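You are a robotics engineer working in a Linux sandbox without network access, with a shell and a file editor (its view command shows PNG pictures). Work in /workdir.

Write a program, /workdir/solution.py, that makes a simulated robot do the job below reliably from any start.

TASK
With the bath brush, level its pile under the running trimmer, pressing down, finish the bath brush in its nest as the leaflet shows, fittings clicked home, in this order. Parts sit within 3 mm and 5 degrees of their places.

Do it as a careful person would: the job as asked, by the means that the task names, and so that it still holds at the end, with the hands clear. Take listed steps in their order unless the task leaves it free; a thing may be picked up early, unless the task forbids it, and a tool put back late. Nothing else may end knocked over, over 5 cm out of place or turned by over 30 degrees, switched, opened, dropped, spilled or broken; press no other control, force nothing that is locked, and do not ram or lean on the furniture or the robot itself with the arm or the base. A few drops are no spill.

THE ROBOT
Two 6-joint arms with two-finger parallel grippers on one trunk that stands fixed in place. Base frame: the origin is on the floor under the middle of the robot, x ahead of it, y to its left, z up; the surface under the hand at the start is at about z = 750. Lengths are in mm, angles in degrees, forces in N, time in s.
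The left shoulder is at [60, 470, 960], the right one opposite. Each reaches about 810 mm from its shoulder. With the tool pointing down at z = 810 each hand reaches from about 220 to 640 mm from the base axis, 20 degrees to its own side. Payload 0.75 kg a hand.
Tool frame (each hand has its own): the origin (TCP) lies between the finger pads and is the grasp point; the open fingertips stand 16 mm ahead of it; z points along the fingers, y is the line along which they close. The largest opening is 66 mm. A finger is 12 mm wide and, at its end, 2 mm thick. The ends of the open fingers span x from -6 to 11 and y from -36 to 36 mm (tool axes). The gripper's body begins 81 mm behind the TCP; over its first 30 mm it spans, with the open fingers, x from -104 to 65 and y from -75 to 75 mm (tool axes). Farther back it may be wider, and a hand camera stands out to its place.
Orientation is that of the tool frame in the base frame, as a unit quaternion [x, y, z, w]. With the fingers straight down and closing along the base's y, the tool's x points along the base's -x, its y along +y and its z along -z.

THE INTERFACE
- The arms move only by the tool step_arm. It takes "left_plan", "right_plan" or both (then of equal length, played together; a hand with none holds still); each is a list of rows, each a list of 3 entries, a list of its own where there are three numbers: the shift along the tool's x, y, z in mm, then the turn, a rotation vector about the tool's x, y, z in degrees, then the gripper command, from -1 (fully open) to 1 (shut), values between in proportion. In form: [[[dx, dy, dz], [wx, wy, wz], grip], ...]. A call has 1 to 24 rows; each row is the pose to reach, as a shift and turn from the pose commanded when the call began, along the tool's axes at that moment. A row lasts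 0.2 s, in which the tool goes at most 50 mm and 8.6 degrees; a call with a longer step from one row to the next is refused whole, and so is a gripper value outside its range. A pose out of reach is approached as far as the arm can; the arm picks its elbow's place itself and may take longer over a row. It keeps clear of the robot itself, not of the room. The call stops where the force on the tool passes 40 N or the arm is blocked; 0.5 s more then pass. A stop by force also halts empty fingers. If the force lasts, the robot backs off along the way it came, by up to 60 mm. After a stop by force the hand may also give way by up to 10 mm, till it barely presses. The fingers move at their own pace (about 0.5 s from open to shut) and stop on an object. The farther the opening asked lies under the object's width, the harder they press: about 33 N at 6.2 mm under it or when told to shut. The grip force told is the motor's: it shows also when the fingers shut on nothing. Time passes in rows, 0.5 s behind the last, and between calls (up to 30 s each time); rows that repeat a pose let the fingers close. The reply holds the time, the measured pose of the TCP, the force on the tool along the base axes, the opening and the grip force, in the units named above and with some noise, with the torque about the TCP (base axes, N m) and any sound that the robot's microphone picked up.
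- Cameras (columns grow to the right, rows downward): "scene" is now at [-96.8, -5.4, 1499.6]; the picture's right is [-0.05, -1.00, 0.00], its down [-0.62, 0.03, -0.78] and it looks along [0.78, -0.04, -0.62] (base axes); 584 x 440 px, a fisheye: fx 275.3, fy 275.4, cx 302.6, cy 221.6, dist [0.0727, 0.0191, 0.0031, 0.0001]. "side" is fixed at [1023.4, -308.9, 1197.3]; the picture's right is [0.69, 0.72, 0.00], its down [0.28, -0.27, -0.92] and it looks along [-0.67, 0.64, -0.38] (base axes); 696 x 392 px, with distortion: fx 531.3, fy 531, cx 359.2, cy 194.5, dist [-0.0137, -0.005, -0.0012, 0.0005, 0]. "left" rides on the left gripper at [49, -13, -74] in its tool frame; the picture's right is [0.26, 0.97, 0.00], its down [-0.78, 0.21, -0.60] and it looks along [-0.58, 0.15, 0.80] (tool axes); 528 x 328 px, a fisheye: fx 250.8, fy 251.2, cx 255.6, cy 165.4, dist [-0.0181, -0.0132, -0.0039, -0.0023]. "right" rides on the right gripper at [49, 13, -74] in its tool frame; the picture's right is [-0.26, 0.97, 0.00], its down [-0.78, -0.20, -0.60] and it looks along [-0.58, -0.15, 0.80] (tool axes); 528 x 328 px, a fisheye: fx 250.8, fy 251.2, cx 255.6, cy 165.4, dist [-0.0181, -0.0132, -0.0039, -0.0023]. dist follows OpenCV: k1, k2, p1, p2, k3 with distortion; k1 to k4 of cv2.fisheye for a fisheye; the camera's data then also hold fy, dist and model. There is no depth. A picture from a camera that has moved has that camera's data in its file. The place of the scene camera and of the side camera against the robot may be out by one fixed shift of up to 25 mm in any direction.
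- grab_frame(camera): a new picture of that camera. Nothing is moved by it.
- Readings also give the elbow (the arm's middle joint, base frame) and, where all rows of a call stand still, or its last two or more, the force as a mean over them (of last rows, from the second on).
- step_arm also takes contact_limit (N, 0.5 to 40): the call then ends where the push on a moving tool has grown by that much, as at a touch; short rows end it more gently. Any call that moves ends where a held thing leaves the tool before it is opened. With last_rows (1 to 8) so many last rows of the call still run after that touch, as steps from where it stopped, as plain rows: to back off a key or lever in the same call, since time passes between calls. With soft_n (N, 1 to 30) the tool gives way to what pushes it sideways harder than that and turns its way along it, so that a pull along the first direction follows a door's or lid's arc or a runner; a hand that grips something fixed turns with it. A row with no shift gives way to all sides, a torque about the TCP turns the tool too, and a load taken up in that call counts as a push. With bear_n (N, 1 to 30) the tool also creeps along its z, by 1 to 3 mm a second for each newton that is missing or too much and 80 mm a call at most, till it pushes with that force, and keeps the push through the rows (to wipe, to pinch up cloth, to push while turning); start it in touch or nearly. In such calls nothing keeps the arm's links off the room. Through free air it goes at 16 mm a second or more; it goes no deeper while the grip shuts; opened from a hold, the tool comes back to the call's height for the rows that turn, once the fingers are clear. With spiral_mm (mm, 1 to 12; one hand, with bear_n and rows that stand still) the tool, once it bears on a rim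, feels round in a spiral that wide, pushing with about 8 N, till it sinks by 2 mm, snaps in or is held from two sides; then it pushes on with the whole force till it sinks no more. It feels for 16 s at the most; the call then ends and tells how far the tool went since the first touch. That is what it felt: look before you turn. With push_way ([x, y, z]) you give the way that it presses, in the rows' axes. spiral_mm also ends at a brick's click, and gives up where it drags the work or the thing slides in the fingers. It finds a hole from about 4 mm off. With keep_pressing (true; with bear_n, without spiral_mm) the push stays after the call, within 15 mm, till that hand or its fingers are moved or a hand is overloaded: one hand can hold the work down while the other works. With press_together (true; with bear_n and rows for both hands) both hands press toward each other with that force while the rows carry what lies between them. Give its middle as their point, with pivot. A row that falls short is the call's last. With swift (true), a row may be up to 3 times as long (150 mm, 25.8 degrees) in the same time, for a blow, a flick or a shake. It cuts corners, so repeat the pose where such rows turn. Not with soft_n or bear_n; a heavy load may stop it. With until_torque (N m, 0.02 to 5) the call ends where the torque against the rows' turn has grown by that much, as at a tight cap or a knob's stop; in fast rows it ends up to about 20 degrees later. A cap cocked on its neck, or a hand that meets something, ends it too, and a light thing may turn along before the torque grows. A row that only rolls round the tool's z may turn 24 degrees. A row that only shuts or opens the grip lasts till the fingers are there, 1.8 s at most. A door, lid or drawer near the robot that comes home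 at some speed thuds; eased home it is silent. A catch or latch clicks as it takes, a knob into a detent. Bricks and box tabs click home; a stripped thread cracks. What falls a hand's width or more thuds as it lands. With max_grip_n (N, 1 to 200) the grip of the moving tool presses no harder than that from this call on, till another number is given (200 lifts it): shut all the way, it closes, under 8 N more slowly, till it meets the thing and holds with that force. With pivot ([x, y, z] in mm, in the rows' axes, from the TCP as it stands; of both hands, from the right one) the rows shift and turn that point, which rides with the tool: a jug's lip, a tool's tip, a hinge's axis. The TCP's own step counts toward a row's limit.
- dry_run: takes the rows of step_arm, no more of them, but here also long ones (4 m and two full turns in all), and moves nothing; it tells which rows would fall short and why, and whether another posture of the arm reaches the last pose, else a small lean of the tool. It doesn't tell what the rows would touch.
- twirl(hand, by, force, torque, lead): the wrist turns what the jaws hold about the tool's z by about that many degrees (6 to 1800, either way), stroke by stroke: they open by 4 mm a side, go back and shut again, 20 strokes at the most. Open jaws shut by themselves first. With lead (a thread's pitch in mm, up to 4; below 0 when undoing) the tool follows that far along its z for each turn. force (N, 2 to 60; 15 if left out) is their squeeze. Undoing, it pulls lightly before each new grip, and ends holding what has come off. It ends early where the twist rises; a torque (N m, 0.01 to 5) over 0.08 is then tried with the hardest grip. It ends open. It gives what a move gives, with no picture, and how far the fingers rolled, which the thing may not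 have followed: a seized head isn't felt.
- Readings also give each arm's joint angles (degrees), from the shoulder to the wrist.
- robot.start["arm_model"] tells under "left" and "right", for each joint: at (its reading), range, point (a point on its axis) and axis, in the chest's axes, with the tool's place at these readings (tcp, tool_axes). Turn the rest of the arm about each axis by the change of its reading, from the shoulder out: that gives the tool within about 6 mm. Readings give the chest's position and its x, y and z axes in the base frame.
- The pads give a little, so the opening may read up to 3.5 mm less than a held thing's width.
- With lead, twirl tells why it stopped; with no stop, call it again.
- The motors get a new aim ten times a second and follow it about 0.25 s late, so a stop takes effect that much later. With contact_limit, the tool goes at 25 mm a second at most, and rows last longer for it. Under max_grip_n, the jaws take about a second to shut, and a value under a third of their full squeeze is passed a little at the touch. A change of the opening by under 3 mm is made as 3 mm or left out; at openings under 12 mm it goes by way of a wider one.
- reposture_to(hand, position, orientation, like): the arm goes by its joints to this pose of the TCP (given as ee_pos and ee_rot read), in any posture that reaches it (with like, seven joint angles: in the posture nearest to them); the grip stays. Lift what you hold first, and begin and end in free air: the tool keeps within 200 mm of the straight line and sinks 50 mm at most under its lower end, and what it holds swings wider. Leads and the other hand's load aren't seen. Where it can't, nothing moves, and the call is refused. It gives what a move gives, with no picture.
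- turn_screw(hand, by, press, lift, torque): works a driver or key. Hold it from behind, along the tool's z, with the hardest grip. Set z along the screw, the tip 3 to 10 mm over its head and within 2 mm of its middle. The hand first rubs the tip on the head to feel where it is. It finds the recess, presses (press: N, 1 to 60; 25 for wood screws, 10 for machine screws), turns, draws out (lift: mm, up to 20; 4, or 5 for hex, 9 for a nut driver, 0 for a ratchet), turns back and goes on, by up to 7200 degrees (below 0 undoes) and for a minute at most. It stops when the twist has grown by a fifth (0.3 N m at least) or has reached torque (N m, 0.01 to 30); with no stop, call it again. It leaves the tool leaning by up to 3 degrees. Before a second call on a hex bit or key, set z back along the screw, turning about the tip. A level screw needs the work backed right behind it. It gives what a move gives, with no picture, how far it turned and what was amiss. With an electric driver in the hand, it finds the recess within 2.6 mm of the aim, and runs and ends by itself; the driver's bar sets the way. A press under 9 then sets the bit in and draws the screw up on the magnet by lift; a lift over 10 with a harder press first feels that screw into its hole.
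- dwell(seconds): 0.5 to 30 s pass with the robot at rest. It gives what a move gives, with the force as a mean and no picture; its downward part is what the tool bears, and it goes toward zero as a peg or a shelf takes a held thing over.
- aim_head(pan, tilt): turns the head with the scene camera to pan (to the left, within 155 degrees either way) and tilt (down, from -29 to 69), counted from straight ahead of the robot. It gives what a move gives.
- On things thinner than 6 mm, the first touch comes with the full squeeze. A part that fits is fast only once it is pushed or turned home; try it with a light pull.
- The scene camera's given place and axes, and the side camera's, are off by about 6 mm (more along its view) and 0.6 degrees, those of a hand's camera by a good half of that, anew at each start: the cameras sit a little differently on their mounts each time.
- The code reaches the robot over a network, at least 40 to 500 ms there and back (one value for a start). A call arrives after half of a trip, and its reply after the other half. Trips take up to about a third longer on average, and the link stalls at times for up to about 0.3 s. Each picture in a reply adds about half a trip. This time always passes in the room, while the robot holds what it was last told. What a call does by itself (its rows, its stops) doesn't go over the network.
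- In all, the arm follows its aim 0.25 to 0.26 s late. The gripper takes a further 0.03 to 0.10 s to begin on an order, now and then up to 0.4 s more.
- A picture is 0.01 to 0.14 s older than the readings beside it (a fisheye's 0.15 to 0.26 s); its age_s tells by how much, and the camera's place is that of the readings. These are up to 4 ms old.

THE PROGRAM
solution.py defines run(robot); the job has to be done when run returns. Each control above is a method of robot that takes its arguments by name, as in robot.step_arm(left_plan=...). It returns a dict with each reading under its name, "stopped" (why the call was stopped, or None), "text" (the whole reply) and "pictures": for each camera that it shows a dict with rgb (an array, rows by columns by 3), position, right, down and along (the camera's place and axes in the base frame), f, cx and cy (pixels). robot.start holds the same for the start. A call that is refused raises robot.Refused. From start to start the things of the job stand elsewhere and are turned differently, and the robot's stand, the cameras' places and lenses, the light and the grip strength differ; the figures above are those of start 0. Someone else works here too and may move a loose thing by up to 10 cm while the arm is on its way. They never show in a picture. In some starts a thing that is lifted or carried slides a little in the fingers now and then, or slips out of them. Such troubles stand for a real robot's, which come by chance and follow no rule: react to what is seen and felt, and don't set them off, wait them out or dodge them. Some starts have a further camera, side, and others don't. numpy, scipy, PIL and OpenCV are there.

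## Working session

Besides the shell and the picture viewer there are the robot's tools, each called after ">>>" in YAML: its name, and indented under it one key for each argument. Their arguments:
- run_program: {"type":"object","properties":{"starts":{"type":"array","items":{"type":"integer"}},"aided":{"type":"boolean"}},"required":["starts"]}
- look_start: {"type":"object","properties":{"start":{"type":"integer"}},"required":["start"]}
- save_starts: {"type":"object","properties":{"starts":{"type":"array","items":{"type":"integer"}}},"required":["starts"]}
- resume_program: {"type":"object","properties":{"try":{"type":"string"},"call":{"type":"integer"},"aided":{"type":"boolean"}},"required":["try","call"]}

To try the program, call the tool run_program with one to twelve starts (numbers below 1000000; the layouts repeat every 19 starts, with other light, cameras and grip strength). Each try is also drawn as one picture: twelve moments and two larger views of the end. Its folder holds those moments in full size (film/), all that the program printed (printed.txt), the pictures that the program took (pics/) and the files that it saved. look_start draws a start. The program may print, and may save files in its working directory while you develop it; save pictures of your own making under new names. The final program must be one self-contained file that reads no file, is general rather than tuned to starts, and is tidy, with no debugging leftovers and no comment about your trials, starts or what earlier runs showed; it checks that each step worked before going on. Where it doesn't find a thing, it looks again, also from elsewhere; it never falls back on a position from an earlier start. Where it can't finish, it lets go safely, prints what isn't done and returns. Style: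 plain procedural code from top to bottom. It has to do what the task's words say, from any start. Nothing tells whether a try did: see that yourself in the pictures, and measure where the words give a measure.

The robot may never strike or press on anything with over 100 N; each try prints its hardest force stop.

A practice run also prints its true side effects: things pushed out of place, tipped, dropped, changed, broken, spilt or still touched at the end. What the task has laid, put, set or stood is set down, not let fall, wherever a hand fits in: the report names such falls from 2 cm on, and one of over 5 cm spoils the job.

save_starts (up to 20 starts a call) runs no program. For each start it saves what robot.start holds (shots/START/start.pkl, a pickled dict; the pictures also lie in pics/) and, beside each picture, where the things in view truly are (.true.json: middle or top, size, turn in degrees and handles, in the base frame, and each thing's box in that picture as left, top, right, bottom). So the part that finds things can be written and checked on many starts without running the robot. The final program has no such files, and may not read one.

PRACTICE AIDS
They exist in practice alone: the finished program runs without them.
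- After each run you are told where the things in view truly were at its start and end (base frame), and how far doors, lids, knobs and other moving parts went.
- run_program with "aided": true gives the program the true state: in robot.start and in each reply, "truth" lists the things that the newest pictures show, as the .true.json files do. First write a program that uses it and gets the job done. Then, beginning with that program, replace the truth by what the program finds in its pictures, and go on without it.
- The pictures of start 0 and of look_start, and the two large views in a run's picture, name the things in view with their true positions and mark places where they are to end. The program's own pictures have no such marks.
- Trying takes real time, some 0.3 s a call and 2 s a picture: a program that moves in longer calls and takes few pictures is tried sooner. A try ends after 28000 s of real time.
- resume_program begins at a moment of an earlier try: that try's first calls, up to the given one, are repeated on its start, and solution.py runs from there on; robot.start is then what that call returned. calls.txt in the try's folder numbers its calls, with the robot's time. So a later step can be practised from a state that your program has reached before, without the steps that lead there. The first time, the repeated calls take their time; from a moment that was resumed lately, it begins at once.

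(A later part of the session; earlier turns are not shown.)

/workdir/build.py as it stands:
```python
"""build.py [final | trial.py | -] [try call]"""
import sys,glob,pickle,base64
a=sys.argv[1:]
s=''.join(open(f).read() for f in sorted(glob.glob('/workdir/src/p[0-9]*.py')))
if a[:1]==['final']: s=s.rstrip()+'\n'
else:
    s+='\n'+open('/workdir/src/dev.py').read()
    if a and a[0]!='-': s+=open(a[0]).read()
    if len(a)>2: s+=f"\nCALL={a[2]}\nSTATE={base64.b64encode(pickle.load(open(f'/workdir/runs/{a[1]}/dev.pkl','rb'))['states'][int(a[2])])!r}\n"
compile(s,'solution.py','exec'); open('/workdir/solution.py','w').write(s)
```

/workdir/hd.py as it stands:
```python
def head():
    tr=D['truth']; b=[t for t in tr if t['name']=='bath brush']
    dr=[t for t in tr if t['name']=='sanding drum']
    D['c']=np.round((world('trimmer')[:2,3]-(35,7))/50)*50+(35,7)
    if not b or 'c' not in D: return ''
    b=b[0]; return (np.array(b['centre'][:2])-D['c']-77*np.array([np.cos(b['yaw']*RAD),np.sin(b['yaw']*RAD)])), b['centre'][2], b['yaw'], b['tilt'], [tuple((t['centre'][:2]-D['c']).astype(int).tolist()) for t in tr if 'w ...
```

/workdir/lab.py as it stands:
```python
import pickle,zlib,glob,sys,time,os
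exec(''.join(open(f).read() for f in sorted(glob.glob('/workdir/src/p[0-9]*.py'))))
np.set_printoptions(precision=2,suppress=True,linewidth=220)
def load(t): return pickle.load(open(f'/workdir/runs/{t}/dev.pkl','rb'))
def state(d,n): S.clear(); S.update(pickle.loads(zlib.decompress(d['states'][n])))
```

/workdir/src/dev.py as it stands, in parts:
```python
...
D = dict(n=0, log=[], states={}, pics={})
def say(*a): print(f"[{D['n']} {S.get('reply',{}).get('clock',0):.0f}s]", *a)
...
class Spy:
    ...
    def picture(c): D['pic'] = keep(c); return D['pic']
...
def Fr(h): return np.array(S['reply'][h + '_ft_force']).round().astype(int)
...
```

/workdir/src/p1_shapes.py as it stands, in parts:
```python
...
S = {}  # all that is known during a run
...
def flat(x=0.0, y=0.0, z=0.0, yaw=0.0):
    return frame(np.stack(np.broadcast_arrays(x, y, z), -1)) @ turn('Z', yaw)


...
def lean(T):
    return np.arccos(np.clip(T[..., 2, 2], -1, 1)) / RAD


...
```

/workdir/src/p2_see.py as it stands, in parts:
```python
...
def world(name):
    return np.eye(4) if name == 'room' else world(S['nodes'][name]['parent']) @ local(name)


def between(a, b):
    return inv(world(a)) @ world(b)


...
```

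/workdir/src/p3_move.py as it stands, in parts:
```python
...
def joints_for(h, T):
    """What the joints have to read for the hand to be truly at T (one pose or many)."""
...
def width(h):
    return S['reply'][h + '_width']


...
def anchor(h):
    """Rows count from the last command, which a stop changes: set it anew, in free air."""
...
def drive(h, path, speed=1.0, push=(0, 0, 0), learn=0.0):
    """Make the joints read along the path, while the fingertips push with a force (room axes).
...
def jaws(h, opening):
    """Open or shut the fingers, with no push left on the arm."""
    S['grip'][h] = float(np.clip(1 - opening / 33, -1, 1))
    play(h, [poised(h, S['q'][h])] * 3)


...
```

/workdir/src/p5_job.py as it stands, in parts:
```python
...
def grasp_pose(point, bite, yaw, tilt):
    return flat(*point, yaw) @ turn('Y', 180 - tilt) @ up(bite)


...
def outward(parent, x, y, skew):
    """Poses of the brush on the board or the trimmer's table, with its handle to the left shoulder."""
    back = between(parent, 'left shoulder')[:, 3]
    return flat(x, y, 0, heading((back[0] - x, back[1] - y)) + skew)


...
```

```bash
cd /workdir && cat trk.py; for r in 020_start2 021_start2 022_start2 023_start2 024_start2; do echo == $r; python trk.py $r 60 140 | cut -c1-150 | head -60; done
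```

```text
exec(open('lab.py').read())
run,a,b=sys.argv[1],int(sys.argv[2]),int(sys.argv[3])
d=load(run)
c=next(np.array(t['centre'][:2]) for e in d['log'] if e[1]!='drive' for t in e[3].get('truth',[]) if t['name']=='sanding drum')
for e in d['log']:
    if e[1]=='step_arm' and a<=e[0]<=b:
        r=e[3]; B=[t for t in r.get('truth',[]) if t['name']=='bath brush']
        if not B: continue
        B=B[0]; hd=np.array(B['centre'][:2])-c-77*np.array([np.cos(B['yaw']*RAD),np.sin(B['yaw']*RAD)])
        print(e[0],r['clock'],'head',hd.round(),B['centre'][2],B['yaw'],B['tilt'],'tcp',(np.array(r['left_ee_pos'])-[*c,990]).round(),'d',norm(np.array(r['left_ee_pos'][:2])-c-hd).round(1),'F',r['left_ft_force'],r['left_width'],r['left_finger_force'],r['left_joint angles'][3:6])
== 020_start2
60 92.4 head [-129.   24.] 1016.0 151.0 1 tcp [-252.   95.   21.] d 142.3 F [8.0, -2.8, 2.0] 33.4 30.6 [55.2, 0.2, 47.7]
61 93.7 head [-129.   24.] 1013.0 151.0 0 tcp [-254.   95.   20.] d 143.6 F [-9.7, 5.0, -3.5] 49.8 0.0 [55.1, 0.4, 48.4]
62 95.4 head [-129.   24.] 1013.0 151.0 0 tcp [-254.   94.   44.] d 143.6 F [-12.6, 7.1, -3.6] 49.8 0.0 [49.4, 0.5, 54.0]
64 99.7 head [-129.   24.] 1013.0 151.0 0 tcp [-306.  120.   35.] d 202.2 F [7.7, -3.7, -2.4] 55.5 0.1 [104.2, -2.0, -17.4]
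66 101.8 head [-129.   24.] 1013.0 151.0 0 tcp [-307.  121.   16.] d 203.5 F [1.7, 0.0, 3.2] 55.5 0.1 [105.7, -1.5, -20.8]
68 103.3 head [-129.   24.] 1013.0 151.0 0 tcp [-307.  121.   13.] d 203.3 F [0.6, -1.1, 3.5] 55.5 0.1 [106.0, -2.6, -22.0]
69 104.6 head [-129.   24.] 1013.0 151.0 0 tcp [-307.  121.   13.] d 203.2 F [1.0, 0.7, -0.5] 33.4 31.3 [106.0, -2.4, -22.2]
71 110.7 head [-129.   24.] 1013.0 151.0 0 tcp [-307.  121.   13.] d 203.2 F [0.4, 0.1, 0.9] 33.4 30.7 [106.1, -2.3, -22.2]
72 112.7 head [-129.   24.] 1013.0 151.0 0 tcp [-307.  121.   13.] d 203.3 F [0.4, 0.5, -0.5] 33.4 31.0 [106.1, -2.3, -22.2]
74 118.8 head [-55. -21.] 1016.0 151.0 2 tcp [-232.   77.   20.] d 203.1 F [-8.9, 6.2, 0.4] 33.4 31.7 [81.6, -2.3, -12.0]
75 119.9 head [-54. -21.] 1016.0 151.0 2 tcp [-232.   77.   20.] d 203.1 F [-9.3, 5.4, -0.3] 33.4 30.5 [81.3, -2.3, -11.9]
76 121.7 head [-52. -16.] 1013.0 151.0 0 tcp [-229.   82.   14.] d 203.0 F [-2.0, 0.5, 3.9] 33.4 30.9 [81.3, -2.3, -10.9]
77 124.4 head [-32. -24.] 1013.0 150.0 0 tcp [-207.   77.   14.] d 202.4 F [-9.9, 4.4, 3.8] 33.4 31.1 [73.8, -4.9, -7.2]
78 127.3 head [-14. -28.] 1013.0 147.0 0 tcp [-182.   78.   13.] d 198.3 F [-7.9, 3.2, 3.8] 33.8 31.1 [65.4, -1.7, -3.0]
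79 129.7 head [-10. -13.] 1013.0 147.0 0 tcp [-165.   84.   10.] d 183.0 F [-11.1, 5.7, 2.6] 35.0 31.0 [60.3, -4.5, -0.7]
80 131.0 head [-11.  -6.] 1013.0 147.0 1 tcp [-163.   89.    9.] d 178.4 F [0.2, 0.5, -0.3] 35.0 31.1 [59.9, -4.7, -0.2]
81 132.7 head [-9.  7.] 1014.0 148.0 1 tcp [-154.   97.   13.] d 171.1 F [-2.9, 1.5, -0.5] 35.0 31.6 [57.7, -2.0, 1.7]
82 134.5 head [-9.  9.] 1014.0 148.0 0 tcp [-150.   95.   12.] d 165.2 F [3.9, -2.2, -0.4] 34.6 31.3 [55.3, 1.5, 2.6]
85 137.4 head [-26. -17.] 1013.0 147.0 0 tcp [-167.   71.   11.] d 165.3 F [16.4, -7.8, -3.3] 34.6 30.5 [58.0, -0.5, 0.0]
86 139.3 head [-20.  10.] 1014.0 149.0 1 tcp [-164.   93.   12.] d 165.9 F [15.8, -6.8, -1.9] 34.6 31.2 [61.3, 0.1, -1.4]
87 141.7 head [-56. -30.] 1014.0 146.0 1 tcp [-195.   61.   12.] d 165.9 F [13.7, -7.2, -2.4] 34.6 30.8 [66.7, 1.3, -4.0]
88 144.4 head [-66.  -3.] 1014.0 148.0 1 tcp [-207.   85.   13.] d 166.2 F [11.3, -7.4, -2.1] 34.2 30.9 [75.0, -0.2, -7.8]
89 146.9 head [-96. -17.] 1018.0 147.0 3 tcp [-236.   74.   19.] d 166.7 F [11.7, -5.8, -3.6] 34.2 30.4 [81.9, -1.7, -11.5]
90 148.7 head [-86.  -4.] 1022.0 149.0 4 tcp [-230.   82.   25.] d 167.3 F [-2.5, -0.9, -4.6] 33.8 30.8 [81.6, -1.3, -12.3]
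91 154.2 head [-160.   40.] 1028.0 151.0 8 tcp [-306.  121.   36.] d 167.6 F [6.3, -5.4, -2.3] 33.8 31.0 [105.6, -1.3, -22.6]
92 155.3 head [-161.   40.] 1028.0 151.0 7 tcp [-308.  122.   36.] d 168.2 F [8.0, -5.0, -2.7] 33.8 31.0 [105.9, -1.4, -22.9]
95 157.7 head [-162.   38.] 1013.0 150.0 0 tcp [-309.  121.   43.] d 168.7 F [2.8, -2.2, -2.9] 49.8 0.2 [106.0, -1.7, -23.3]
96 159.4 head [-162.   38.] 1013.0 150.0 0 tcp [-310.  122.   83.] d 170.5 F [-1.2, -1.1, -5.4] 49.8 0.1 [104.2, -2.2, -19.9]
99 166.7 head [-162.   38.] 1013.0 150.0 0 tcp [-310.  122.   84.] d 170.7 F [-0.2, -0.1, -0.9] 49.8 0.2 [104.2, -2.2, -19.9]
100 168.6 head [-162.   38.] 1013.0 150.0 0 tcp [-310.  122.   84.] d 170.6 F [0.7, 0.3, -0.7] 49.8 0.1 [104.2, -2.2, -19.9]
101 172.2 head [-162.   38.] 1013.0 150.0 0 tcp [-254.   95.   44.] d 108.4 F [-11.8, 7.2, -3.8] 55.9 0.1 [50.7, -1.2, 52.9]
103 174.3 head [-162.   38.] 1013.0 150.0 0 tcp [-256.   94.   16.] d 109.2 F [13.7, -7.8, 1.4] 55.9 0.0 [56.4, -2.1, 47.6]
== 021_start2
77 124.0 head [-44. -20.] 1013.0 151.0 0 tcp [-221.   78.   14.] d 202.7 F [-8.3, 5.7, 4.1] 33.4 30.9 [78.1, -1.1, -9.2]
78 125.9 head [-39. -20.] 1013.0 151.0 0 tcp [-215.   78.   14.] d 202.0 F [-4.4, 2.0, 3.8] 33.4 31.0 [76.3, -2.9, -8.0]
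80 127.9 head [-33. -20.] 1013.0 151.0 0 tcp [-209.   77.   14.] d 201.5 F [-9.9, 3.5, 3.8] 33.4 31.4 [74.3, -1.7, -7.1]
81 129.6 head [-27. -20.] 1013.0 151.0 0 tcp [-204.   77.   14.] d 202.6 F [-8.9, 4.6, 4.1] 33.4 31.0 [72.8, -2.1, -6.5]
83 131.7 head [-20. -18.] 1013.0 151.0 0 tcp [-197.   78.   14.] d 202.3 F [-9.8, 3.5, 4.0] 33.4 31.3 [70.7, -1.3, -5.5]
84 133.4 head [-16. -21.] 1013.0 151.0 0 tcp [-193.   76.   14.] d 202.1 F [-8.8, 6.6, 3.3] 33.4 30.4 [68.7, -2.7, -4.5]
86 135.4 head [ -9. -21.] 1013.0 151.0 0 tcp [-186.   76.   14.] d 202.5 F [-10.5, 5.2, 2.2] 33.4 30.8 [66.4, -4.9, -3.3]
87 137.6 head [ -8. -19.] 1013.0 150.0 0 tcp [-180.   77.   12.] d 197.2 F [-10.3, 6.6, 2.6] 33.8 31.1 [64.4, -6.2, -2.3]
89 140.2 head [ -3. -21.] 1013.0 150.0 0 tcp [-175.   74.   12.] d 196.7 F [-8.4, 6.1, 3.9] 33.8 31.0 [62.0, -6.0, -1.4]
90 141.7 head [ -7. -22.] 1013.0 149.0 0 tcp [-173.   75.   11.] d 191.6 F [-0.1, 0.6, -1.1] 33.8 30.9 [61.0, -5.4, -0.7]
== 022_start2
92 145.3 head [ -8. -20.] 1013.0 151.0 0 tcp [-184.   78.   14.] d 201.9 F [3.8, -3.4, -2.0] 44.5 0.0 [66.2, -3.8, -3.9]
== 023_start2
96 152.9 head [ -8. -20.] 1013.0 151.0 0 tcp [-177.   73.   11.] d 193.2 F [-12.1, 5.0, 1.8] 44.1 0.1 [42.2, -0.8, 32.1]
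97 154.5 head [ -8. -20.] 1013.0 151.0 0 tcp [-177.   73.   12.] d 193.3 F [-12.2, 5.8, 1.4] 44.5 0.0 [41.8, -0.6, 32.7]
98 155.8 head [-10. -18.] 1014.0 151.0 1 tcp [-176.   75.   12.] d 190.7 F [-5.8, 3.6, -2.5] 33.8 30.6 [41.6, -0.6, 33.0]
99 157.4 head [-10. -17.] 1013.0 151.0 1 tcp [-176.   76.   12.] d 190.1 F [-13.2, 6.0, 0.8] 33.8 30.1 [40.8, -0.6, 33.9]
== 024_start2
96 151.2 head [ -8. -20.] 1013.0 151.0 0 tcp [-168.   70.   19.] d 183.4 F [-12.9, 9.2, -0.1] 44.5 0.1 [55.0, -2.3, 6.6]
97 152.7 head [ -8. -20.] 1013.0 151.0 0 tcp [-169.   69.   14.] d 184.3 F [-3.6, 0.0, 1.1] 44.5 0.0 [55.5, 0.3, 6.6]
98 154.2 head [ -8. -20.] 1013.0 151.0 0 tcp [-168.   69.   17.] d 183.2 F [-9.3, 4.8, 0.3] 44.5 0.1 [55.1, -0.5, 6.6]
99 155.3 head [ -8. -20.] 1013.0 151.0 0 tcp [-168.   69.   16.] d 183.8 F [5.3, -4.0, 0.1] 44.5 0.1 [55.4, 0.8, 6.4]
100 156.7 head [ -8. -20.] 1013.0 151.0 0 tcp [-168.   68.   16.] d 183.7 F [0.8, -1.7, 0.1] 33.4 31.4 [55.4, 1.5, 6.4]
101 157.9 head [ -8. -20.] 1013.0 151.0 0 tcp [-169.   68.   16.] d 183.8 F [-6.8, 4.1, -0.6] 33.8 31.0 [55.3, 1.3, 6.7]
103 160.6 head [ -6. -18.] 1013.0 152.0 0 tcp [-168.   68.   16.] d 183.6 F [3.1, -1.9, 0.5] 33.8 30.9 [55.1, 0.7, 6.6]
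105 163.7 head [ -9. -29.] 1013.0 150.0 0 tcp [-168.   64.   16.] d 184.5 F [2.2, -3.0, 0.3] 33.8 30.6 [54.3, -1.8, 7.0]
107 167.3 head [ -1. -15.] 1013.0 151.0 0 tcp [-161.   73.   16.] d 183.6 F [-11.9, 5.4, 3.6] 33.8 30.7 [53.3, -2.0, 7.5]
108 170.2 head [-10. -27.] 1013.0 150.0 0 tcp [-162.   61.   14.] d 176.1 F [-12.6, 7.0, 3.4] 33.8 31.5 [50.3, -3.3, 9.7]
109 173.2 head [  1. -17.] 1013.0 151.0 0 tcp [-153.   68.   14.] d 176.3 F [-12.9, 3.4, 2.6] 33.8 31.1 [47.4, -1.4, 10.8]
110 175.6 head [  7. -16.] 1013.0 152.0 0 tcp [-148.   67.   14.] d 175.7 F [-14.5, 5.8, 2.6] 33.8 31.0 [44.3, -0.4, 12.3]
111 177.8 head [ 12. -17.] 1013.0 152.0 1 tcp [-143.   65.   14.] d 175.8 F [-25.7, 11.6, 0.6] 33.8 30.7 [40.4, -0.5, 14.6]
112 179.4 head [ 15. -16.] 1014.0 153.0 1 tcp [-141.   64.   14.] d 174.8 F [-8.6, 3.4, -0.9] 33.8 31.4 [38.4, -0.3, 15.8]
114 182.8 head [ 17. -16.] 1014.0 153.0 1 tcp [-139.   64.   14.] d 175.1 F [-4.5, 2.2, 0.7] 33.8 31.2 [37.5, -0.2, 15.9]
116 186.8 head [ 19. -16.] 1014.0 153.0 2 tcp [-138.   64.   14.] d 175.6 F [-2.1, -0.3, -0.7] 33.8 30.8 [36.6, -0.6, 16.1]
118 190.7 head [ 18. -16.] 1013.0 153.0 1 tcp [-138.   64.   13.] d 174.5 F [-30.5, 11.1, -1.3] 33.8 30.9 [36.4, -0.3, 16.2]
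119 192.4 head [ 21. -15.] 1014.0 154.0 1 tcp [-136.   63.   14.] d 175.3 F [0.8, -0.8, 0.8] 33.8 31.4 [34.5, 0.0, 17.4]
121 196.0 head [ 22. -15.] 1014.0 154.0 2 tcp [-135.   63.   14.] d 175.0 F [-6.6, 2.2, -0.9] 33.8 30.9 [33.1, 0.2, 18.2]
```

```bash
cd /workdir && cat x5.py; cat lab.py; cat side.py; tail -n 12 runs/022_start2/calls.txt | cut -c1-150; cut -c1-200 runs/028_start2/printed.txt | head -30
```

```text
def head():
    tr=D['truth']; b=[t for t in tr if t['name']=='bath brush']
    dr=[t for t in tr if t['name']=='sanding drum']
    D['c']=np.round((world('trimmer')[:2,3]-(35,7))/50)*50+(35,7)
    if not b or 'c' not in D: return ''
    b=b[0]; return (np.array(b['centre'][:2])-D['c']-77*np.array([np.cos(b['yaw']*RAD),np.sin(b['yaw']*RAD)])), b['centre'][2], b['yaw'], b['tilt'], [tuple((t['centre'][:2]-D['c']).astype(int).tolist()) for t in tr if 'wad' in t['name'] and t['centre'][2]>950]
def rep(*a):
    hd=head(); say('HEAD', *a, hd[:4], 'd', norm(hd[0]+D['c']-S['reply']['left_ee_pos'][:2]).round(1), 'z', S['reply']['left_ee_pos'][2], Fr('left'), S['reply']['left_moment'], S['q']['left'][3:], round(180-lean(world('left')),1))
def trial(robot):
    P = inv(local('brush'))[:3,3]*(1,0,1); base = outward('trimmer', 0., -4., 0)
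    for s,tilt in ((-12,76),(-4,75),(4,74),(12,73),(-14,72),(0,71),(6,70),(-14,69),(0,68),(0,68.5),(0,69),(0,69.5),(0,70)):
        T = world('trimmer') @ base @ flat(-s) @ grasp_pose(P, 0, 180, tilt)
        q = joints_for('left', T)
        rep(s, tilt, drive('left', np.linspace(S['q']['left'], q, 3), .06, (0,0,-6)))
    picture('right')
import pickle,zlib,glob,sys,time,os
exec(''.join(open(f).read() for f in sorted(glob.glob('/workdir/src/p[0-9]*.py'))))
np.set_printoptions(precision=2,suppress=True,linewidth=220)
def load(t): return pickle.load(open(f'/workdir/runs/{t}/dev.pkl','rb'))
def state(d,n): S.clear(); S.update(pickle.loads(zlib.decompress(d['states'][n])))
import pickle,cv2,sys,numpy as np
from PIL import Image
run=sys.argv[1]; cx,cy,k=map(float,sys.argv[2:5]); d=pickle.load(open(f'runs/{run}/dev.pkl','rb')); ims=[]
for n in map(int,sys.argv[5:]):
    p=d['pics'][n]; im=np.array(p['rgb'])
    ang=np.degrees(np.arctan2(p['right'][2],-p['down'][2]))
    M=cv2.getRotationMatrix2D((cx,cy),ang,k); M[:,2]+=np.array([700,150])-(cx,cy)
    ims.append(cv2.warpAffine(im,M,(1400,300),flags=cv2.INTER_CUBIC))
im=np.vstack(ims); im=(255*(im/255.)**0.7).astype(np.uint8)
Image.fromarray(im).save('/tmp/m.jpg',quality=90)
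86 135.4 s step_arm
87 137.1 s dwell
88 138.8 s dwell
89 140.6 s dwell
90 142.3 s dwell
91 143.9 s dwell
92 145.3 s step_arm
93 146.5 s dwell
94 147.7 s dwell
95 148.9 s dwell
96 150.1 s dwell
97 150.3 s grab_frame
[81 133s] drive l [ 708  139 1002] miss [ 0.6  3.  -3.9] F [-2  2  1] w 33.4 q [27 39 69  2 -2 -2] push [ 0  0 -6]
[81 133s] HEAD -12 76 True (array([-11. ,  -1.1]), 1013.0, 152.0, 0) d 202.1 z 1004.1 [-2  2  1] [0.01, -0.21, 0.09] [ 1.6 -1.5 -2.1] 75.0
[82 133s]    TEXT stopped in row 6 (left hand): the force on the tool passed its limit at 40 N (the readings are from after the stop); the commanded pose is now the measured one
[82 135s] drive l [ 709  135 1000] miss [-5.1  2.8 -5.8] F [ 2 -1  0] w 33.8 q [27 40 68  2  0 -2] push [ 0  0 -6]
[82 135s] HEAD -4 75 False (array([-18.3,  -7.5]), 1013.0, 150.0, 0) d 195.4 z 1002.4 [ 2 -1  0] [0.07, 0.07, -0.03] [ 1.9  0.1 -2.4] 74.2
[83 138s] drive l [ 721  131 1009] miss [-0.7  2.4  3.5] F [-13   6  -1] w 33.8 q [27 42 61 -1  5  1] push [ 0  0 -6]
[83 138s] HEAD 4 74 True (array([ -5.7, -10.3]), 1018.0, 151.0, 2) d 195.7 z 1011.9 [-13   6  -1] [-0.03, -0.01, 0.0] [-1.4  5.2  1. ] 73.4
[84 142s] drive l [ 725  123 1010] miss [-3.6 -2.4  4.4] F [-19  11  -2] w 33.4 q [27 44 57 -2  9  2] push [ 0  0 -6]
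[84 142s] HEAD 12 73 True (array([ -5. , -13.1]), 1017.0, 152.0, 2) d 189.6 z 1013.2 [-19  11  -2] [-0.3, -0.51, 0.17] [-2.4  8.7  2. ] 72.4
[85 147s] drive l [ 705  138 1007] miss [-0.5  1.   1.1] F [13 -6 -1] w 33.8 q [27 38 67 -1  5  1] push [ 0  0 -6]
[85 147s] HEAD -14 72 True (array([-23.4,   3. ]), 1015.0, 153.0, 1) d 191.0 z 1010.0 [13 -6 -1] [0.03, -0.03, -0.1] [-1.5  4.7  0.6] 71.6
[86 151s] drive l [ 717  132 1010] miss [-1.1  1.8  4.6] F [-12   6  -1] w 33.4 q [27 41 60  0  9  0] push [ 0  0 -6]
[86 151s] HEAD 0 71 True (array([-11.4,  -2. ]), 1017.0, 153.0, 2) d 190.5 z 1013.9 [-12   6  -1] [-0.04, -0.07, -0.01] [-0.4  9.5 -0.2] 70.6
[87 154s] drive l [ 722  129 1011] miss [-1.5  1.6  5.4] F [-15   8  -2] w 33.8 q [27 43 57 -1 12  1] push [ 0  0 -6]
[87 154s] HEAD 6 70 True (array([-6.4, -5. ]), 1018.0, 153.0, 2) d 190.4 z 1015.0 [-15   8  -2] [-0.1, -0.3, 0.12] [-1.1 12.5  0.6] 69.7
[88 158s] drive l [ 705  138 1007] miss [-0.5  1.3  1.3] F [13 -6 -1] w 33.8 q [27 39 64 -1 10  1] push [ 0  0 -6]
[88 158s] HEAD -14 69 True (array([-23.4,   4. ]), 1016.0, 153.0, 1) d 190.4 z 1011.1 [13 -6 -1] [-0.04, 0.0, 0.02] [-1.4 10.2  1. ] 68.5
[89 162s] drive l [ 716  131 1011] miss [-1.4  0.9  5.5] F [-14   5  -2] w 33.8 q [27 42 57  0 15  0] push [ 0  0 -6]
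[89 162s] HEAD 0 68 True (array([-12.4,  -3. ]), 1018.0, 153.0, 2) d 189.7 z 1015.6 [-14   5  -2] [-0.04, -0.26, -0.06] [-0.4 15.1 -0. ] 67.7
[90 164s] drive l [ 717  133 1009] miss [-1.2  2.1  2.8] F [ 1 -2  2] w 33.4 q [27 42 58 -1 14  1] push [ 0  0 -6]
[90 164s] HEAD 0 68.5 True (array([-11.4,  -1. ]), 1016.0, 153.0, 2) d 190.1 z 1012.9 [ 1 -2  2] [0.06, 0.17, 0.06] [-1.4 14.1  1.2] 67.9
[91 166s] drive l [ 716  132 1006] miss [-2.1  1.6 -0.2] F [ 1 -1  3] w 33.4 q [27 42 59  0 13  0] push [ 0  0 -6]
[91 166s] HEAD 0 69 True (array([-12.4,  -2. ]), 1015.0, 153.0, 1) d 190.3 z 1009.8 [ 1 -1  3] [0.12, 0.26, 0.06] [ 0.  13.2 -0.4] 68.1
[92 168s] drive l [ 716  132 1005] miss [-2.1  1.7 -0.7] F [ 0 -1  3] w 33.4 q [27 42 59  0 13  0] push [ 0  0 -6]
[92 168s] HEAD 0 69.5 True (array([-12.4,  -2. ]), 1014.0, 153.0, 1) d 190.3 z 1009.3 [ 0 -1  3] [0.14, 0.25, 0.05] [-0.2 13.  -0.1] 68.1
[93 171s] drive l [ 716  132 1003] miss [-1.9  1.8 -2.4] F [0 1 1] w 33.4 q [27 42 59 -1 12  0] push [ 0  0 -6]
[93 171s] HEAD 0 70 True (array([-12.4,  -1. ]), 1013.0, 153.0, 0) d 189.7 z 1007.5 [0 1 1] [0.09, 0.18, 0.03] [-0.9 12.   0.3] 68.6
                                                                                                                                                                                                        
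```

```bash
cd /workdir && cat hd.py > x6.py && cat >> x6.py <<'EOF'

def dist():
    return norm(head()[0]+D['c']-S['reply']['left_ee_pos'][:2])
def rep(*a):
    hd=head(); say('HEAD', *a, hd[:4], 'd', dist().round(1), 'z', S['reply']['left_ee_pos'][2], Fr('left'), width('left'), round(180-lean(world('left')),1))
def go(s, along, tilt, f, z=11.5, speed=.06):
    T = world('trimmer') @ outward('trimmer', 0., -4., 0) @ flat(-s) @ grasp_pose((along,0,z), 0, 180, tilt)
    ok = drive('left', np.linspace(S['q']['left'], joints_for('left', T), 3), speed, (0,0,-f))
    rep(s, along, tilt, f, ok)
    if not ok: anchor('left')
    return ok
def hs():
    return (head()[0] - (0,-10)) @ (0.875, -0.485)
def attempt(along, tilt, f, down=0, z=11.5):
    say('ATTEMPT', along, tilt, f, down, z)
    jaws('left', 44); s = hs()
    go(s, along, tilt, 0, speed=.2); go(s, along, tilt, 0); jaws('left', 0)
    go(s, along, tilt-down, f, z)
    for s in (-8, 2, 12):
        if not go(s, along, tilt-down, f, z): break
    go(-18, along, tilt-down, f, z, speed=.15)
def trial(robot):
    S['nodes']['brush']['parent']='trimmer'
    jaws('left', 44); s = hs(); rep(s)
    go(s, 215, 76, 0, 10, .2); jaws('left', 0)
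    for s in (-14, -6, 2, 10):
        if not go(s, 195.5, 76, 0, 10): break
    go(hs(), 210, 76, 0, 10, .2)
    attempt(189, 78, 12)
    attempt(189, 78, 5, 4)
    attempt(189, 78, 0, 0, 16)
EOF
python build.py x6.py 021_start2 84
```

```text
(no output)
```

>>> resume_program:
  try: "021_start2"
  call: 84
  aided: true

```text
start 2: the program ran to its end; ended at 220 s after 41 calls; force stops 8, the hardest at 49 N; side effects: none; picture: runs/029_start2/film.png
truly, at the start (base frame, mm): bath brush middle [417.0, 127.0, 789.0], turned -91.0 degrees; work board middle [363.0, 40.0, 762.0], turned -91.0 degrees; wooden grip middle [304.0, -104.0, 771.0], turned -91.0 degrees; brass rivet middle [375.0, -55.0, 780.0], turned -91.0 degrees; brass rivet middle [374.0, -105.0, 780.0], turned -91.0 degrees; brass rivet middle [373.0, -155.0, 780.0], turned -91.0 degrees; red thumb pad middle [430.0, -57.0, 776.0], turned -91.0 degrees; steel eyelet middle [429.0, -106.0, 777.0], turned -91.0 degrees; white hanging loop middle [428.0, -157.0, 784.0], turned -91.0 degrees; rough brush middle [596.0, 181.0, 911.0], turned 60.0 degrees; rough brush middle [594.0, 180.0, 865.0], turned 10.0 degrees; rough brush middle [592.0, 179.0, 819.0], turned -40.0 degrees; rough brush middle [575.0, 57.0, 773.0], turned 8.0 degrees; rough brush middle [589.0, 178.0, 773.0], turned -90.0 degrees; fibre wad middle [543.0, -63.0, 754.0]; fibre wad middle [581.0, -22.0, 755.0]
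truly, at the end (base frame, mm): bath brush middle [794.0, 33.0, 1013.0], turned 132.0 degrees; work board middle [363.0, 40.0, 762.0], turned -91.0 degrees; wooden grip middle [304.0, -104.0, 771.0], turned -91.0 degrees; brass rivet middle [375.0, -55.0, 780.0], turned -91.0 degrees; brass rivet middle [374.0, -105.0, 780.0], turned -91.0 degrees; brass rivet middle [373.0, -155.0, 780.0], turned -91.0 degrees; red thumb pad middle [430.0, -57.0, 776.0], turned -91.0 degrees; steel eyelet middle [429.0, -106.0, 777.0], turned -91.0 degrees; white hanging loop middle [428.0, -157.0, 784.0], turned -91.0 degrees; clamp screw middle [722.0, 213.0, 1052.0], turned to 180.0 degrees (shut 0.0, open 180.0); rough brush middle [596.0, 181.0, 911.0], turned 60.0 degrees; dark fibre wad middle [846.0, 129.0, 1000.0]; rough brush middle [594.0, 180.0, 865.0], turned 10.0 degrees; trimmer head middle [893.0, 151.0, 1062.0], slid to -0.0 (shut -6.0, open 10.0); rough brush middle [592.0, 179.0, 819.0], turned -40.0 degrees; sanding drum middle [885.0, 57.0, 1044.0], turned to 655958.6 degrees (shut 0.0, open 360.0)
truly, parts that move: clamp screw turns from 0 (shut) to 180 (open) degrees: 180 at the start, 180 to 180 on the way, 180 at the end; sanding drum turns from 0 (shut) to 360 (open) degrees: 371702 at the start, 371702 to 655959 on the way, 655959 at the end; trimmer head slides from -6 (shut) to 10 (open) mm: -0 at the start, -0 to -0 on the way, -0 at the end
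```

```bash
cd /workdir && grep -v "drive\|jaws" runs/029*/printed.txt | cut -c1-170
```

```text
[85 135s] HEAD -8.20228196338375 (array([-15.7, -21.3]), 1013.0, 151.0, 0) d 202.0 z 1002.0 [ 7 -2  0] 44.5 77.3
[86 137s] HEAD -8.20228196338375 215 76 0 True (array([-15.7, -21.3]), 1013.0, 151.0, 0) d 228.4 z 999.4 [10 -6 -2] 44.5 75.6
[88 142s] HEAD -14 195.5 76 0 True (array([-15.7, -21.3]), 1013.0, 151.0, 0) d 215.2 z 1006.6 [-9  6  1] 0.0 76.2
[89 144s] HEAD -6 195.5 76 0 True (array([-14.7, -21.3]), 1013.0, 151.0, 0) d 207.7 z 1006.8 [-10   5   1] 0.0 76.2
[90 147s] HEAD 2 195.5 76 0 True (array([-48.5, -70.3]), 1013.0, 133.0, 0) d 206.3 z 1006.6 [-11   7   0] 0.0 76.4
[91 149s] HEAD 10 195.5 76 0 True (array([-43.5, -76.3]), 1013.0, 133.0, 0) d 206.2 z 1008.1 [-12   6   1] 0.0 76.3
[92 152s] HEAD -5.887956503821242 210 76 0 True (array([-43.5, -76.3]), 1013.0, 133.0, 0) d 235.4 z 999.6 [12 -6 -2] 0.0 75.7
[92 152s] ATTEMPT 189 78 12 0 11.5
[94 156s] HEAD -5.887956503821242 189 78 0 True (array([-43.5, -76.3]), 1013.0, 133.0, 0) d 214.9 z 1007.3 [-10   5   0] 44.1 78.1
[95 157s] HEAD -5.887956503821242 189 78 0 True (array([-43.5, -76.3]), 1013.0, 133.0, 0) d 214.9 z 1007.3 [ 4 -4  2] 44.1 78.4
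[97 162s] HEAD -5.887956503821242 189 78 12 True (array([-43.5, -76.3]), 1013.0, 133.0, 0) d 215.7 z 997.3 [ 6 -3  9] 0.0 75.6
[98 164s] HEAD -8 189 78 12 True (array([-43.5, -76.3]), 1013.0, 133.0, 0) d 219.0 z 997.1 [13 -6 10] 0.0 75.5
[99 167s] HEAD 2 189 78 12 True (array([-43.5, -76.3]), 1013.0, 133.0, 0) d 209.7 z 996.8 [-14   7  11] 0.0 75.4
[100 170s] HEAD 12 189 78 12 True (array([-39.5, -81.2]), 1013.0, 132.0, 0) d 206.9 z 997.0 [-11   4  12] 0.0 75.6
[101 173s] HEAD -18 189 78 12 True (array([-39.5, -81.2]), 1013.0, 132.0, 0) d 239.6 z 970.8 [ 4 -1  2] 0.0 72.0
[101 173s] ATTEMPT 189 78 5 4 11.5
[103 175s]    TEXT stopped in row 5 (left hand): the force on the tool passed its limit at 49 N (the readings are from after the stop); the commanded pose is now the meas
[103 177s] HEAD 0.000418110881356785 189 78 0 False (array([-39.5, -81.2]), 1013.0, 132.0, 0) d 233.8 z 975.7 [-8  4  3] 43.7 72.7
[105 178s]    TEXT stopped in row 9 (left hand): the force on the tool passed its limit at 40 N (the readings are from after the stop); the commanded pose is now the meas
[105 180s] HEAD 0.000418110881356785 189 78 0 False (array([-39.5, -81.2]), 1013.0, 132.0, 0) d 231.9 z 973.3 [1 0 0] 44.1 72.7
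[108 182s]    TEXT stopped in row 17 (left hand): the force on the tool passed its limit at 40 N (the readings are from after the stop); the commanded pose is now the mea
[108 186s] HEAD 0.000418110881356785 189 74 5 False (array([-39.5, -81.2]), 1013.0, 132.0, 0) d 226.1 z 973.6 [ 2 -1  1] 0.0 69.2
[110 191s] HEAD -8 189 74 5 True (array([-39.5, -81.2]), 1013.0, 132.0, 0) d 227.3 z 975.3 [12 -6 -4] 0.0 69.8
[111 191s]    TEXT stopped in row 15 (left hand): the force on the tool passed its limit at 40 N (the readings are from after the stop); the commanded pose is now the mea
[111 195s] HEAD 2 189 74 5 False (array([-39.5, -81.2]), 1013.0, 132.0, 0) d 223.7 z 970.5 [ 0 -1  1] 0.0 68.4
[113 198s] HEAD -18 189 74 5 True (array([-39.5, -81.2]), 1013.0, 132.0, 0) d 235.1 z 981.9 [12 -6 -2] 0.0 70.5
[113 198s] ATTEMPT 189 78 0 0 16
[115 200s]    TEXT stopped in row 4 (left hand): the force on the tool passed its limit at 48 N (the readings are from after the stop); the commanded pose is now the meas
[115 201s] HEAD 0.000418110881356785 189 78 0 False (array([-39.5, -81.2]), 1013.0, 132.0, 0) d 239.0 z 976.6 [ 8 -4 -2] 44.1 70.8
[117 202s]    TEXT stopped in row 10 (left hand): the force on the tool passed its limit at 40 N (the readings are from after the stop); the commanded pose is now the mea
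[117 205s] HEAD 0.000418110881356785 189 78 0 False (array([-39.5, -81.2]), 1013.0, 132.0, 0) d 236.3 z 977.3 [ 1  1 -1] 44.1 71.6
[120 207s]    TEXT stopped in row 10 (left hand): the force on the tool passed its limit at 40 N (the readings are from after the stop); the commanded pose is now the mea
[120 210s] HEAD 0.000418110881356785 189 78 0 False (array([-39.5, -81.2]), 1013.0, 132.0, 0) d 235.0 z 982.9 [-4  2  0] 0.0 72.7
[122 215s] HEAD -8 189 78 0 True (array([-39.5, -81.2]), 1013.0, 132.0, 0) d 235.2 z 985.2 [-8  7 -9] 0.0 74.4
[123 215s]    TEXT stopped in row 8 (left hand): the force on the tool passed its limit at 40 N (the readings are from after the stop); the commanded pose is now the meas
[123 217s] HEAD 2 189 78 0 False (array([-39.5, -81.2]), 1013.0, 132.0, 0) d 234.4 z 985.3 [-12   5   3] 0.0 73.8
[125 220s] HEAD -18 189 78 0 True (array([-39.5, -81.2]), 1013.0, 132.0, 0) d 232.9 z 1005.7 [12 -6 -2] 0.0 77.6
                                                                                                                                                                          
```

```bash
cd /workdir && python - <<'EOF'
s=open('x6.py').read()
s=s[:s.index('def trial')]+'''def trial(robot):
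    S['nodes']['brush']['parent']='trimmer'
    jaws('left', 44); s = hs(); rep(s); picture('right')
    go(s, 215, 76, 0, 14, .2); jaws('left', 0)
    for s in np.arange(s-8, 12, 6):
        b = head()[0]
        if not go(s, 195.5, 76, 0, 10) or head()[0][0] < b[0]-4: break
        picture('right')
    picture('right'); picture('left')
'''
open('x6.py','w').write(s)
EOF
python build.py x6.py 020_start2 76
```

```text
(no output)
```

>>> resume_program:
  try: "020_start2"
  call: 76
  aided: true

```text
start 2: the program ran to its end; ended at 156 s after 28 calls; force stops 0; side effects: bath brush is still touched; picture: runs/030_start2/film.png
truly, at the start (base frame, mm): bath brush middle [417.0, 127.0, 789.0], turned -91.0 degrees; work board middle [363.0, 40.0, 762.0], turned -91.0 degrees; wooden grip middle [304.0, -104.0, 771.0], turned -91.0 degrees; brass rivet middle [375.0, -55.0, 780.0], turned -91.0 degrees; brass rivet middle [374.0, -105.0, 780.0], turned -91.0 degrees; brass rivet middle [373.0, -155.0, 780.0], turned -91.0 degrees; red thumb pad middle [430.0, -57.0, 776.0], turned -91.0 degrees; steel eyelet middle [429.0, -106.0, 777.0], turned -91.0 degrees; white hanging loop middle [428.0, -157.0, 784.0], turned -91.0 degrees; rough brush middle [596.0, 181.0, 911.0], turned 60.0 degrees; rough brush middle [594.0, 180.0, 865.0], turned 10.0 degrees; rough brush middle [592.0, 179.0, 819.0], turned -40.0 degrees; rough brush middle [575.0, 57.0, 773.0], turned 8.0 degrees; rough brush middle [589.0, 178.0, 773.0], turned -90.0 degrees; fibre wad middle [543.0, -63.0, 754.0]; fibre wad middle [581.0, -22.0, 755.0]
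truly, at the end (base frame, mm): bath brush middle [765.0, 72.0, 1013.0], turned 154.0 degrees; work board middle [363.0, 40.0, 762.0], turned -91.0 degrees; wooden grip middle [304.0, -104.0, 771.0], turned -91.0 degrees; brass rivet middle [375.0, -55.0, 780.0], turned -91.0 degrees; brass rivet middle [374.0, -105.0, 780.0], turned -91.0 degrees; brass rivet middle [373.0, -155.0, 780.0], turned -91.0 degrees; red thumb pad middle [430.0, -57.0, 776.0], turned -91.0 degrees; steel eyelet middle [429.0, -106.0, 777.0], turned -91.0 degrees; white hanging loop middle [428.0, -157.0, 784.0], turned -91.0 degrees; clamp screw middle [722.0, 213.0, 1052.0], turned to 180.0 degrees (shut 0.0, open 180.0); dark fibre wad middle [846.0, 129.0, 1000.0]; rough brush middle [596.0, 181.0, 911.0], turned 60.0 degrees; rough brush middle [594.0, 180.0, 865.0], turned 10.0 degrees; trimmer head middle [893.0, 151.0, 1062.0], slid to -0.0 (shut -6.0, open 10.0); sanding drum middle [885.0, 57.0, 1044.0], turned to 469593.8 degrees (shut 0.0, open 360.0); dark fibre wad middle [898.0, 23.0, 1001.0]
truly, parts that move: clamp screw turns from 0 (shut) to 180 (open) degrees: 180 at the start, 180 to 180 on the way, 180 at the end; sanding drum turns from 0 (shut) to 360 (open) degrees: 371702 at the start, 371702 to 469594 on the way, 469594 at the end; trimmer head slides from -6 (shut) to 10 (open) mm: -0 at the start, -0 to -0 on the way, -0 at the end
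```

```bash
cd /workdir && grep -v "drive\|jaws" runs/030*/printed.txt | cut -c1-170
```

```text
[77 123s] HEAD -42.12728196338375 (array([-51.7, -16.3]), 1013.0, 151.0, 0) d 203.1 z 1003.4 [ 1 -1  1] 44.5 77.9
[79 125s] HEAD -42.12728196338375 215 76 0 True (array([-51.7, -16.3]), 1013.0, 151.0, 0) d 229.6 z 1004.3 [10 -4 -3] 44.5 75.6
[81 129s] HEAD -50.12728196338375 195.5 76 0 True (array([-51.7, -16.3]), 1013.0, 151.0, 0) d 218.6 z 1005.9 [-9  3 -1] 0.0 76.2
[83 132s] HEAD -44.12728196338375 195.5 76 0 True (array([-51.7, -16.3]), 1013.0, 151.0, 0) d 212.6 z 1005.4 [-7  6  0] 0.0 76.1
[85 134s] HEAD -38.12728196338375 195.5 76 0 True (array([-51.7, -16.3]), 1013.0, 151.0, 0) d 206.6 z 1006.2 [-10   4   0] 0.0 76.2
[87 137s] HEAD -32.12728196338375 195.5 76 0 True (array([-51.7, -16.3]), 1013.0, 151.0, 0) d 200.8 z 1006.3 [-10   6   1] 0.0 76.2
[89 139s] HEAD -26.12728196338375 195.5 76 0 True (array([-51.7, -16.3]), 1013.0, 151.0, 0) d 194.2 z 1006.6 [-10   5   1] 0.0 76.2
[91 141s] HEAD -20.12728196338375 195.5 76 0 True (array([-51.7, -17.3]), 1013.0, 151.0, 0) d 189.1 z 1007.0 [-10   6   1] 0.0 76.1
[93 144s] HEAD -14.127281963383751 195.5 76 0 True (array([-51. , -17.1]), 1013.0, 152.0, 0) d 183.4 z 1006.8 [-10   6   0] 0.0 76.1
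[95 146s] HEAD -8.127281963383751 195.5 76 0 True (array([-50.4, -18. ]), 1013.0, 153.0, 0) d 177.8 z 1006.9 [-11   7   0] 0.0 76.1
[97 149s] HEAD -2.1272819633837514 195.5 76 0 True (array([-50.4, -18. ]), 1013.0, 153.0, 0) d 172.4 z 1007.1 [-11   6   0] 0.0 76.0
[99 152s] HEAD 3.8727180366162486 195.5 76 0 True (array([-50.8, -17.8]), 1013.0, 154.0, 0) d 166.4 z 1005.8 [-11   7   1] 0.0 76.1
[101 155s] HEAD 9.872718036616249 195.5 76 0 True (array([-50.8, -18.8]), 1013.0, 154.0, 0) d 160.9 z 1007.4 [-11   5  -1] 0.0 76.2
                                                                                                                                                                          
```

```bash
cd /workdir && python - <<'EOF'
s=open('x6.py').read()
s=s.replace("outward('trimmer', 0., -4., 0)","D['base']")
s=s[:s.index('def trial')]+'''def trial(robot):
    D['base'] = outward('trimmer', *between('trimmer','left')[:2,3], 0) @ flat(-189)
    S['nodes']['brush']['parent']='trimmer'
    jaws('left', 44); rep()
    go(0, 215, 76, 0, 14, .2); jaws('left', 0)
    for s in np.arange(-4, 70, 7):
        b = head()[0]
        if not go(s, 195.5, 76, 0, 10) or head()[0][0] < b[0]-4: break
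        picture('right')
    picture('right'); picture('left')
'''
open('x6.py','w').write(s)
EOF
python build.py x6.py 020_start2 76
```

```text
(no output)
```

>>> resume_program:
  try: "020_start2"
  call: 76
  aided: true

```text
start 2: the program ran to its end; ended at 158 s after 27 calls; force stops 0; side effects: bath brush is still touched; picture: runs/031_start2/film.png
truly, at the start (base frame, mm): bath brush middle [417.0, 127.0, 789.0], turned -91.0 degrees; work board middle [363.0, 40.0, 762.0], turned -91.0 degrees; wooden grip middle [304.0, -104.0, 771.0], turned -91.0 degrees; brass rivet middle [375.0, -55.0, 780.0], turned -91.0 degrees; brass rivet middle [374.0, -105.0, 780.0], turned -91.0 degrees; brass rivet middle [373.0, -155.0, 780.0], turned -91.0 degrees; red thumb pad middle [430.0, -57.0, 776.0], turned -91.0 degrees; steel eyelet middle [429.0, -106.0, 777.0], turned -91.0 degrees; white hanging loop middle [428.0, -157.0, 784.0], turned -91.0 degrees; rough brush middle [596.0, 181.0, 911.0], turned 60.0 degrees; rough brush middle [594.0, 180.0, 865.0], turned 10.0 degrees; rough brush middle [592.0, 179.0, 819.0], turned -40.0 degrees; rough brush middle [575.0, 57.0, 773.0], turned 8.0 degrees; rough brush middle [589.0, 178.0, 773.0], turned -90.0 degrees; fibre wad middle [543.0, -63.0, 754.0]; fibre wad middle [581.0, -22.0, 755.0]
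truly, at the end (base frame, mm): bath brush middle [810.0, 28.0, 1013.0], turned 141.0 degrees; work board middle [363.0, 40.0, 762.0], turned -91.0 degrees; wooden grip middle [304.0, -104.0, 771.0], turned -91.0 degrees; brass rivet middle [375.0, -55.0, 780.0], turned -91.0 degrees; brass rivet middle [374.0, -105.0, 780.0], turned -91.0 degrees; brass rivet middle [373.0, -155.0, 780.0], turned -91.0 degrees; red thumb pad middle [430.0, -57.0, 776.0], turned -91.0 degrees; steel eyelet middle [429.0, -106.0, 777.0], turned -91.0 degrees; white hanging loop middle [428.0, -157.0, 784.0], turned -91.0 degrees; clamp screw middle [722.0, 213.0, 1052.0], turned to 180.0 degrees (shut 0.0, open 180.0); dark fibre wad middle [846.0, 129.0, 1000.0]; rough brush middle [596.0, 181.0, 911.0], turned 60.0 degrees; sanding drum middle [885.0, 57.0, 1044.0], turned to 476217.7 degrees (shut 0.0, open 360.0); trimmer head middle [893.0, 151.0, 1062.0], slid to -0.0 (shut -6.0, open 10.0); rough brush middle [594.0, 180.0, 865.0], turned 10.0 degrees; dark fibre wad middle [923.0, 21.0, 1001.0]
truly, parts that move: clamp screw turns from 0 (shut) to 180 (open) degrees: 180 at the start, 180 to 180 on the way, 180 at the end; sanding drum turns from 0 (shut) to 360 (open) degrees: 371702 at the start, 371702 to 476218 on the way, 476218 at the end; trimmer head slides from -6 (shut) to 10 (open) mm: -0 at the start, -0 to -0 on the way, -0 at the end
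```

```bash
cd /workdir && grep -v "drive\|jaws" runs/031*/printed.txt | cut -c1-170
```

```text
[77 123s] HEAD (array([-51.7, -16.3]), 1013.0, 151.0, 0) d 203.0 z 1003.3 [ 1 -1  1] 44.5 77.9
[78 125s] HEAD 0 215 76 0 True (array([-51.7, -16.3]), 1013.0, 151.0, 0) d 228.9 z 1003.3 [ 9 -5 -3] 44.5 75.8
[80 130s] HEAD -4 195.5 76 0 True (array([-51.7, -16.3]), 1013.0, 151.0, 0) d 213.9 z 1006.1 [-10   5   0] 0.0 76.1
[82 132s] HEAD 3 195.5 76 0 True (array([-50.7, -17.3]), 1013.0, 151.0, 0) d 208.0 z 1006.2 [-9  6  1] 0.0 76.1
[84 135s] HEAD 10 195.5 76 0 True (array([-45.3, -23.5]), 1013.0, 150.0, 0) d 208.1 z 1006.5 [-8  3  0] 0.0 76.1
[86 138s] HEAD 17 195.5 76 0 True (array([-40.3, -26.5]), 1013.0, 150.0, 0) d 207.2 z 1007.2 [-9  7  0] 0.0 76.2
[88 141s] HEAD 24 195.5 76 0 True (array([-36.7, -35.8]), 1013.0, 148.0, 0) d 207.8 z 1007.2 [-9  6  0] 0.0 76.5
[90 143s] HEAD 31 195.5 76 0 True (array([-35.2, -44.1]), 1013.0, 146.0, 0) d 206.4 z 1008.0 [-10   7   1] 0.0 76.3
[92 146s] HEAD 38 195.5 76 0 True (array([-30.9, -51.2]), 1013.0, 145.0, 0) d 207.3 z 1007.9 [-10   7   0] 0.0 76.3
[94 149s] HEAD 45 195.5 76 0 True (array([-27.5, -59.3]), 1013.0, 143.0, 0) d 207.0 z 1008.0 [-10   6   0] 0.0 76.3
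[96 151s] HEAD 52 195.5 76 0 True (array([-24.3, -64.4]), 1013.0, 142.0, 0) d 206.2 z 1008.2 [-12   6   0] 0.0 76.2
[98 154s] HEAD 59 195.5 76 0 True (array([-20.2, -71.5]), 1013.0, 141.0, 0) d 207.0 z 1008.8 [-12   8   0] 0.0 76.3
[100 157s] HEAD 66 195.5 76 0 True (array([-15.2, -76.5]), 1013.0, 141.0, 0) d 206.3 z 1008.6 [-12   6  -1] 0.0 76.5
                                                                                                                                                                          
```

```bash
cd /workdir && ls runs/031_start2/pics | head -30; python - <<'EOF'
import pickle,cv2,numpy as np
from PIL import Image
d=pickle.load(open('runs/031_start2/dev.pkl','rb')); print(list(d['pics']))
ims=[cv2.resize(np.array(d['pics'][n]['rgb']),None,fx=1.4,fy=1.4,interpolation=cv2.INTER_CUBIC) for n in (81,91,102,103)]
Image.fromarray(np.vstack([np.hstack(ims[:2]),np.hstack(ims[2:])])).save('/tmp/m.jpg',quality=90)
EOF
```

```text
101_right.json
101_right.png
103_right.json
103_right.png
106_right.json
106_right.png
108_right.json
108_right.png
110_right.json
110_right.png
113_right.json
113_right.png
115_right.json
115_right.png
117_right.json
117_right.png
120_right.json
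120_right.png
122_right.json
122_right.png
124_right.json
124_right.png
125_right.json
125_right.png
126_left.json
126_left.png
[81, 83, 85, 87, 89, 91, 93, 95, 97, 99, 101, 102, 103]
```

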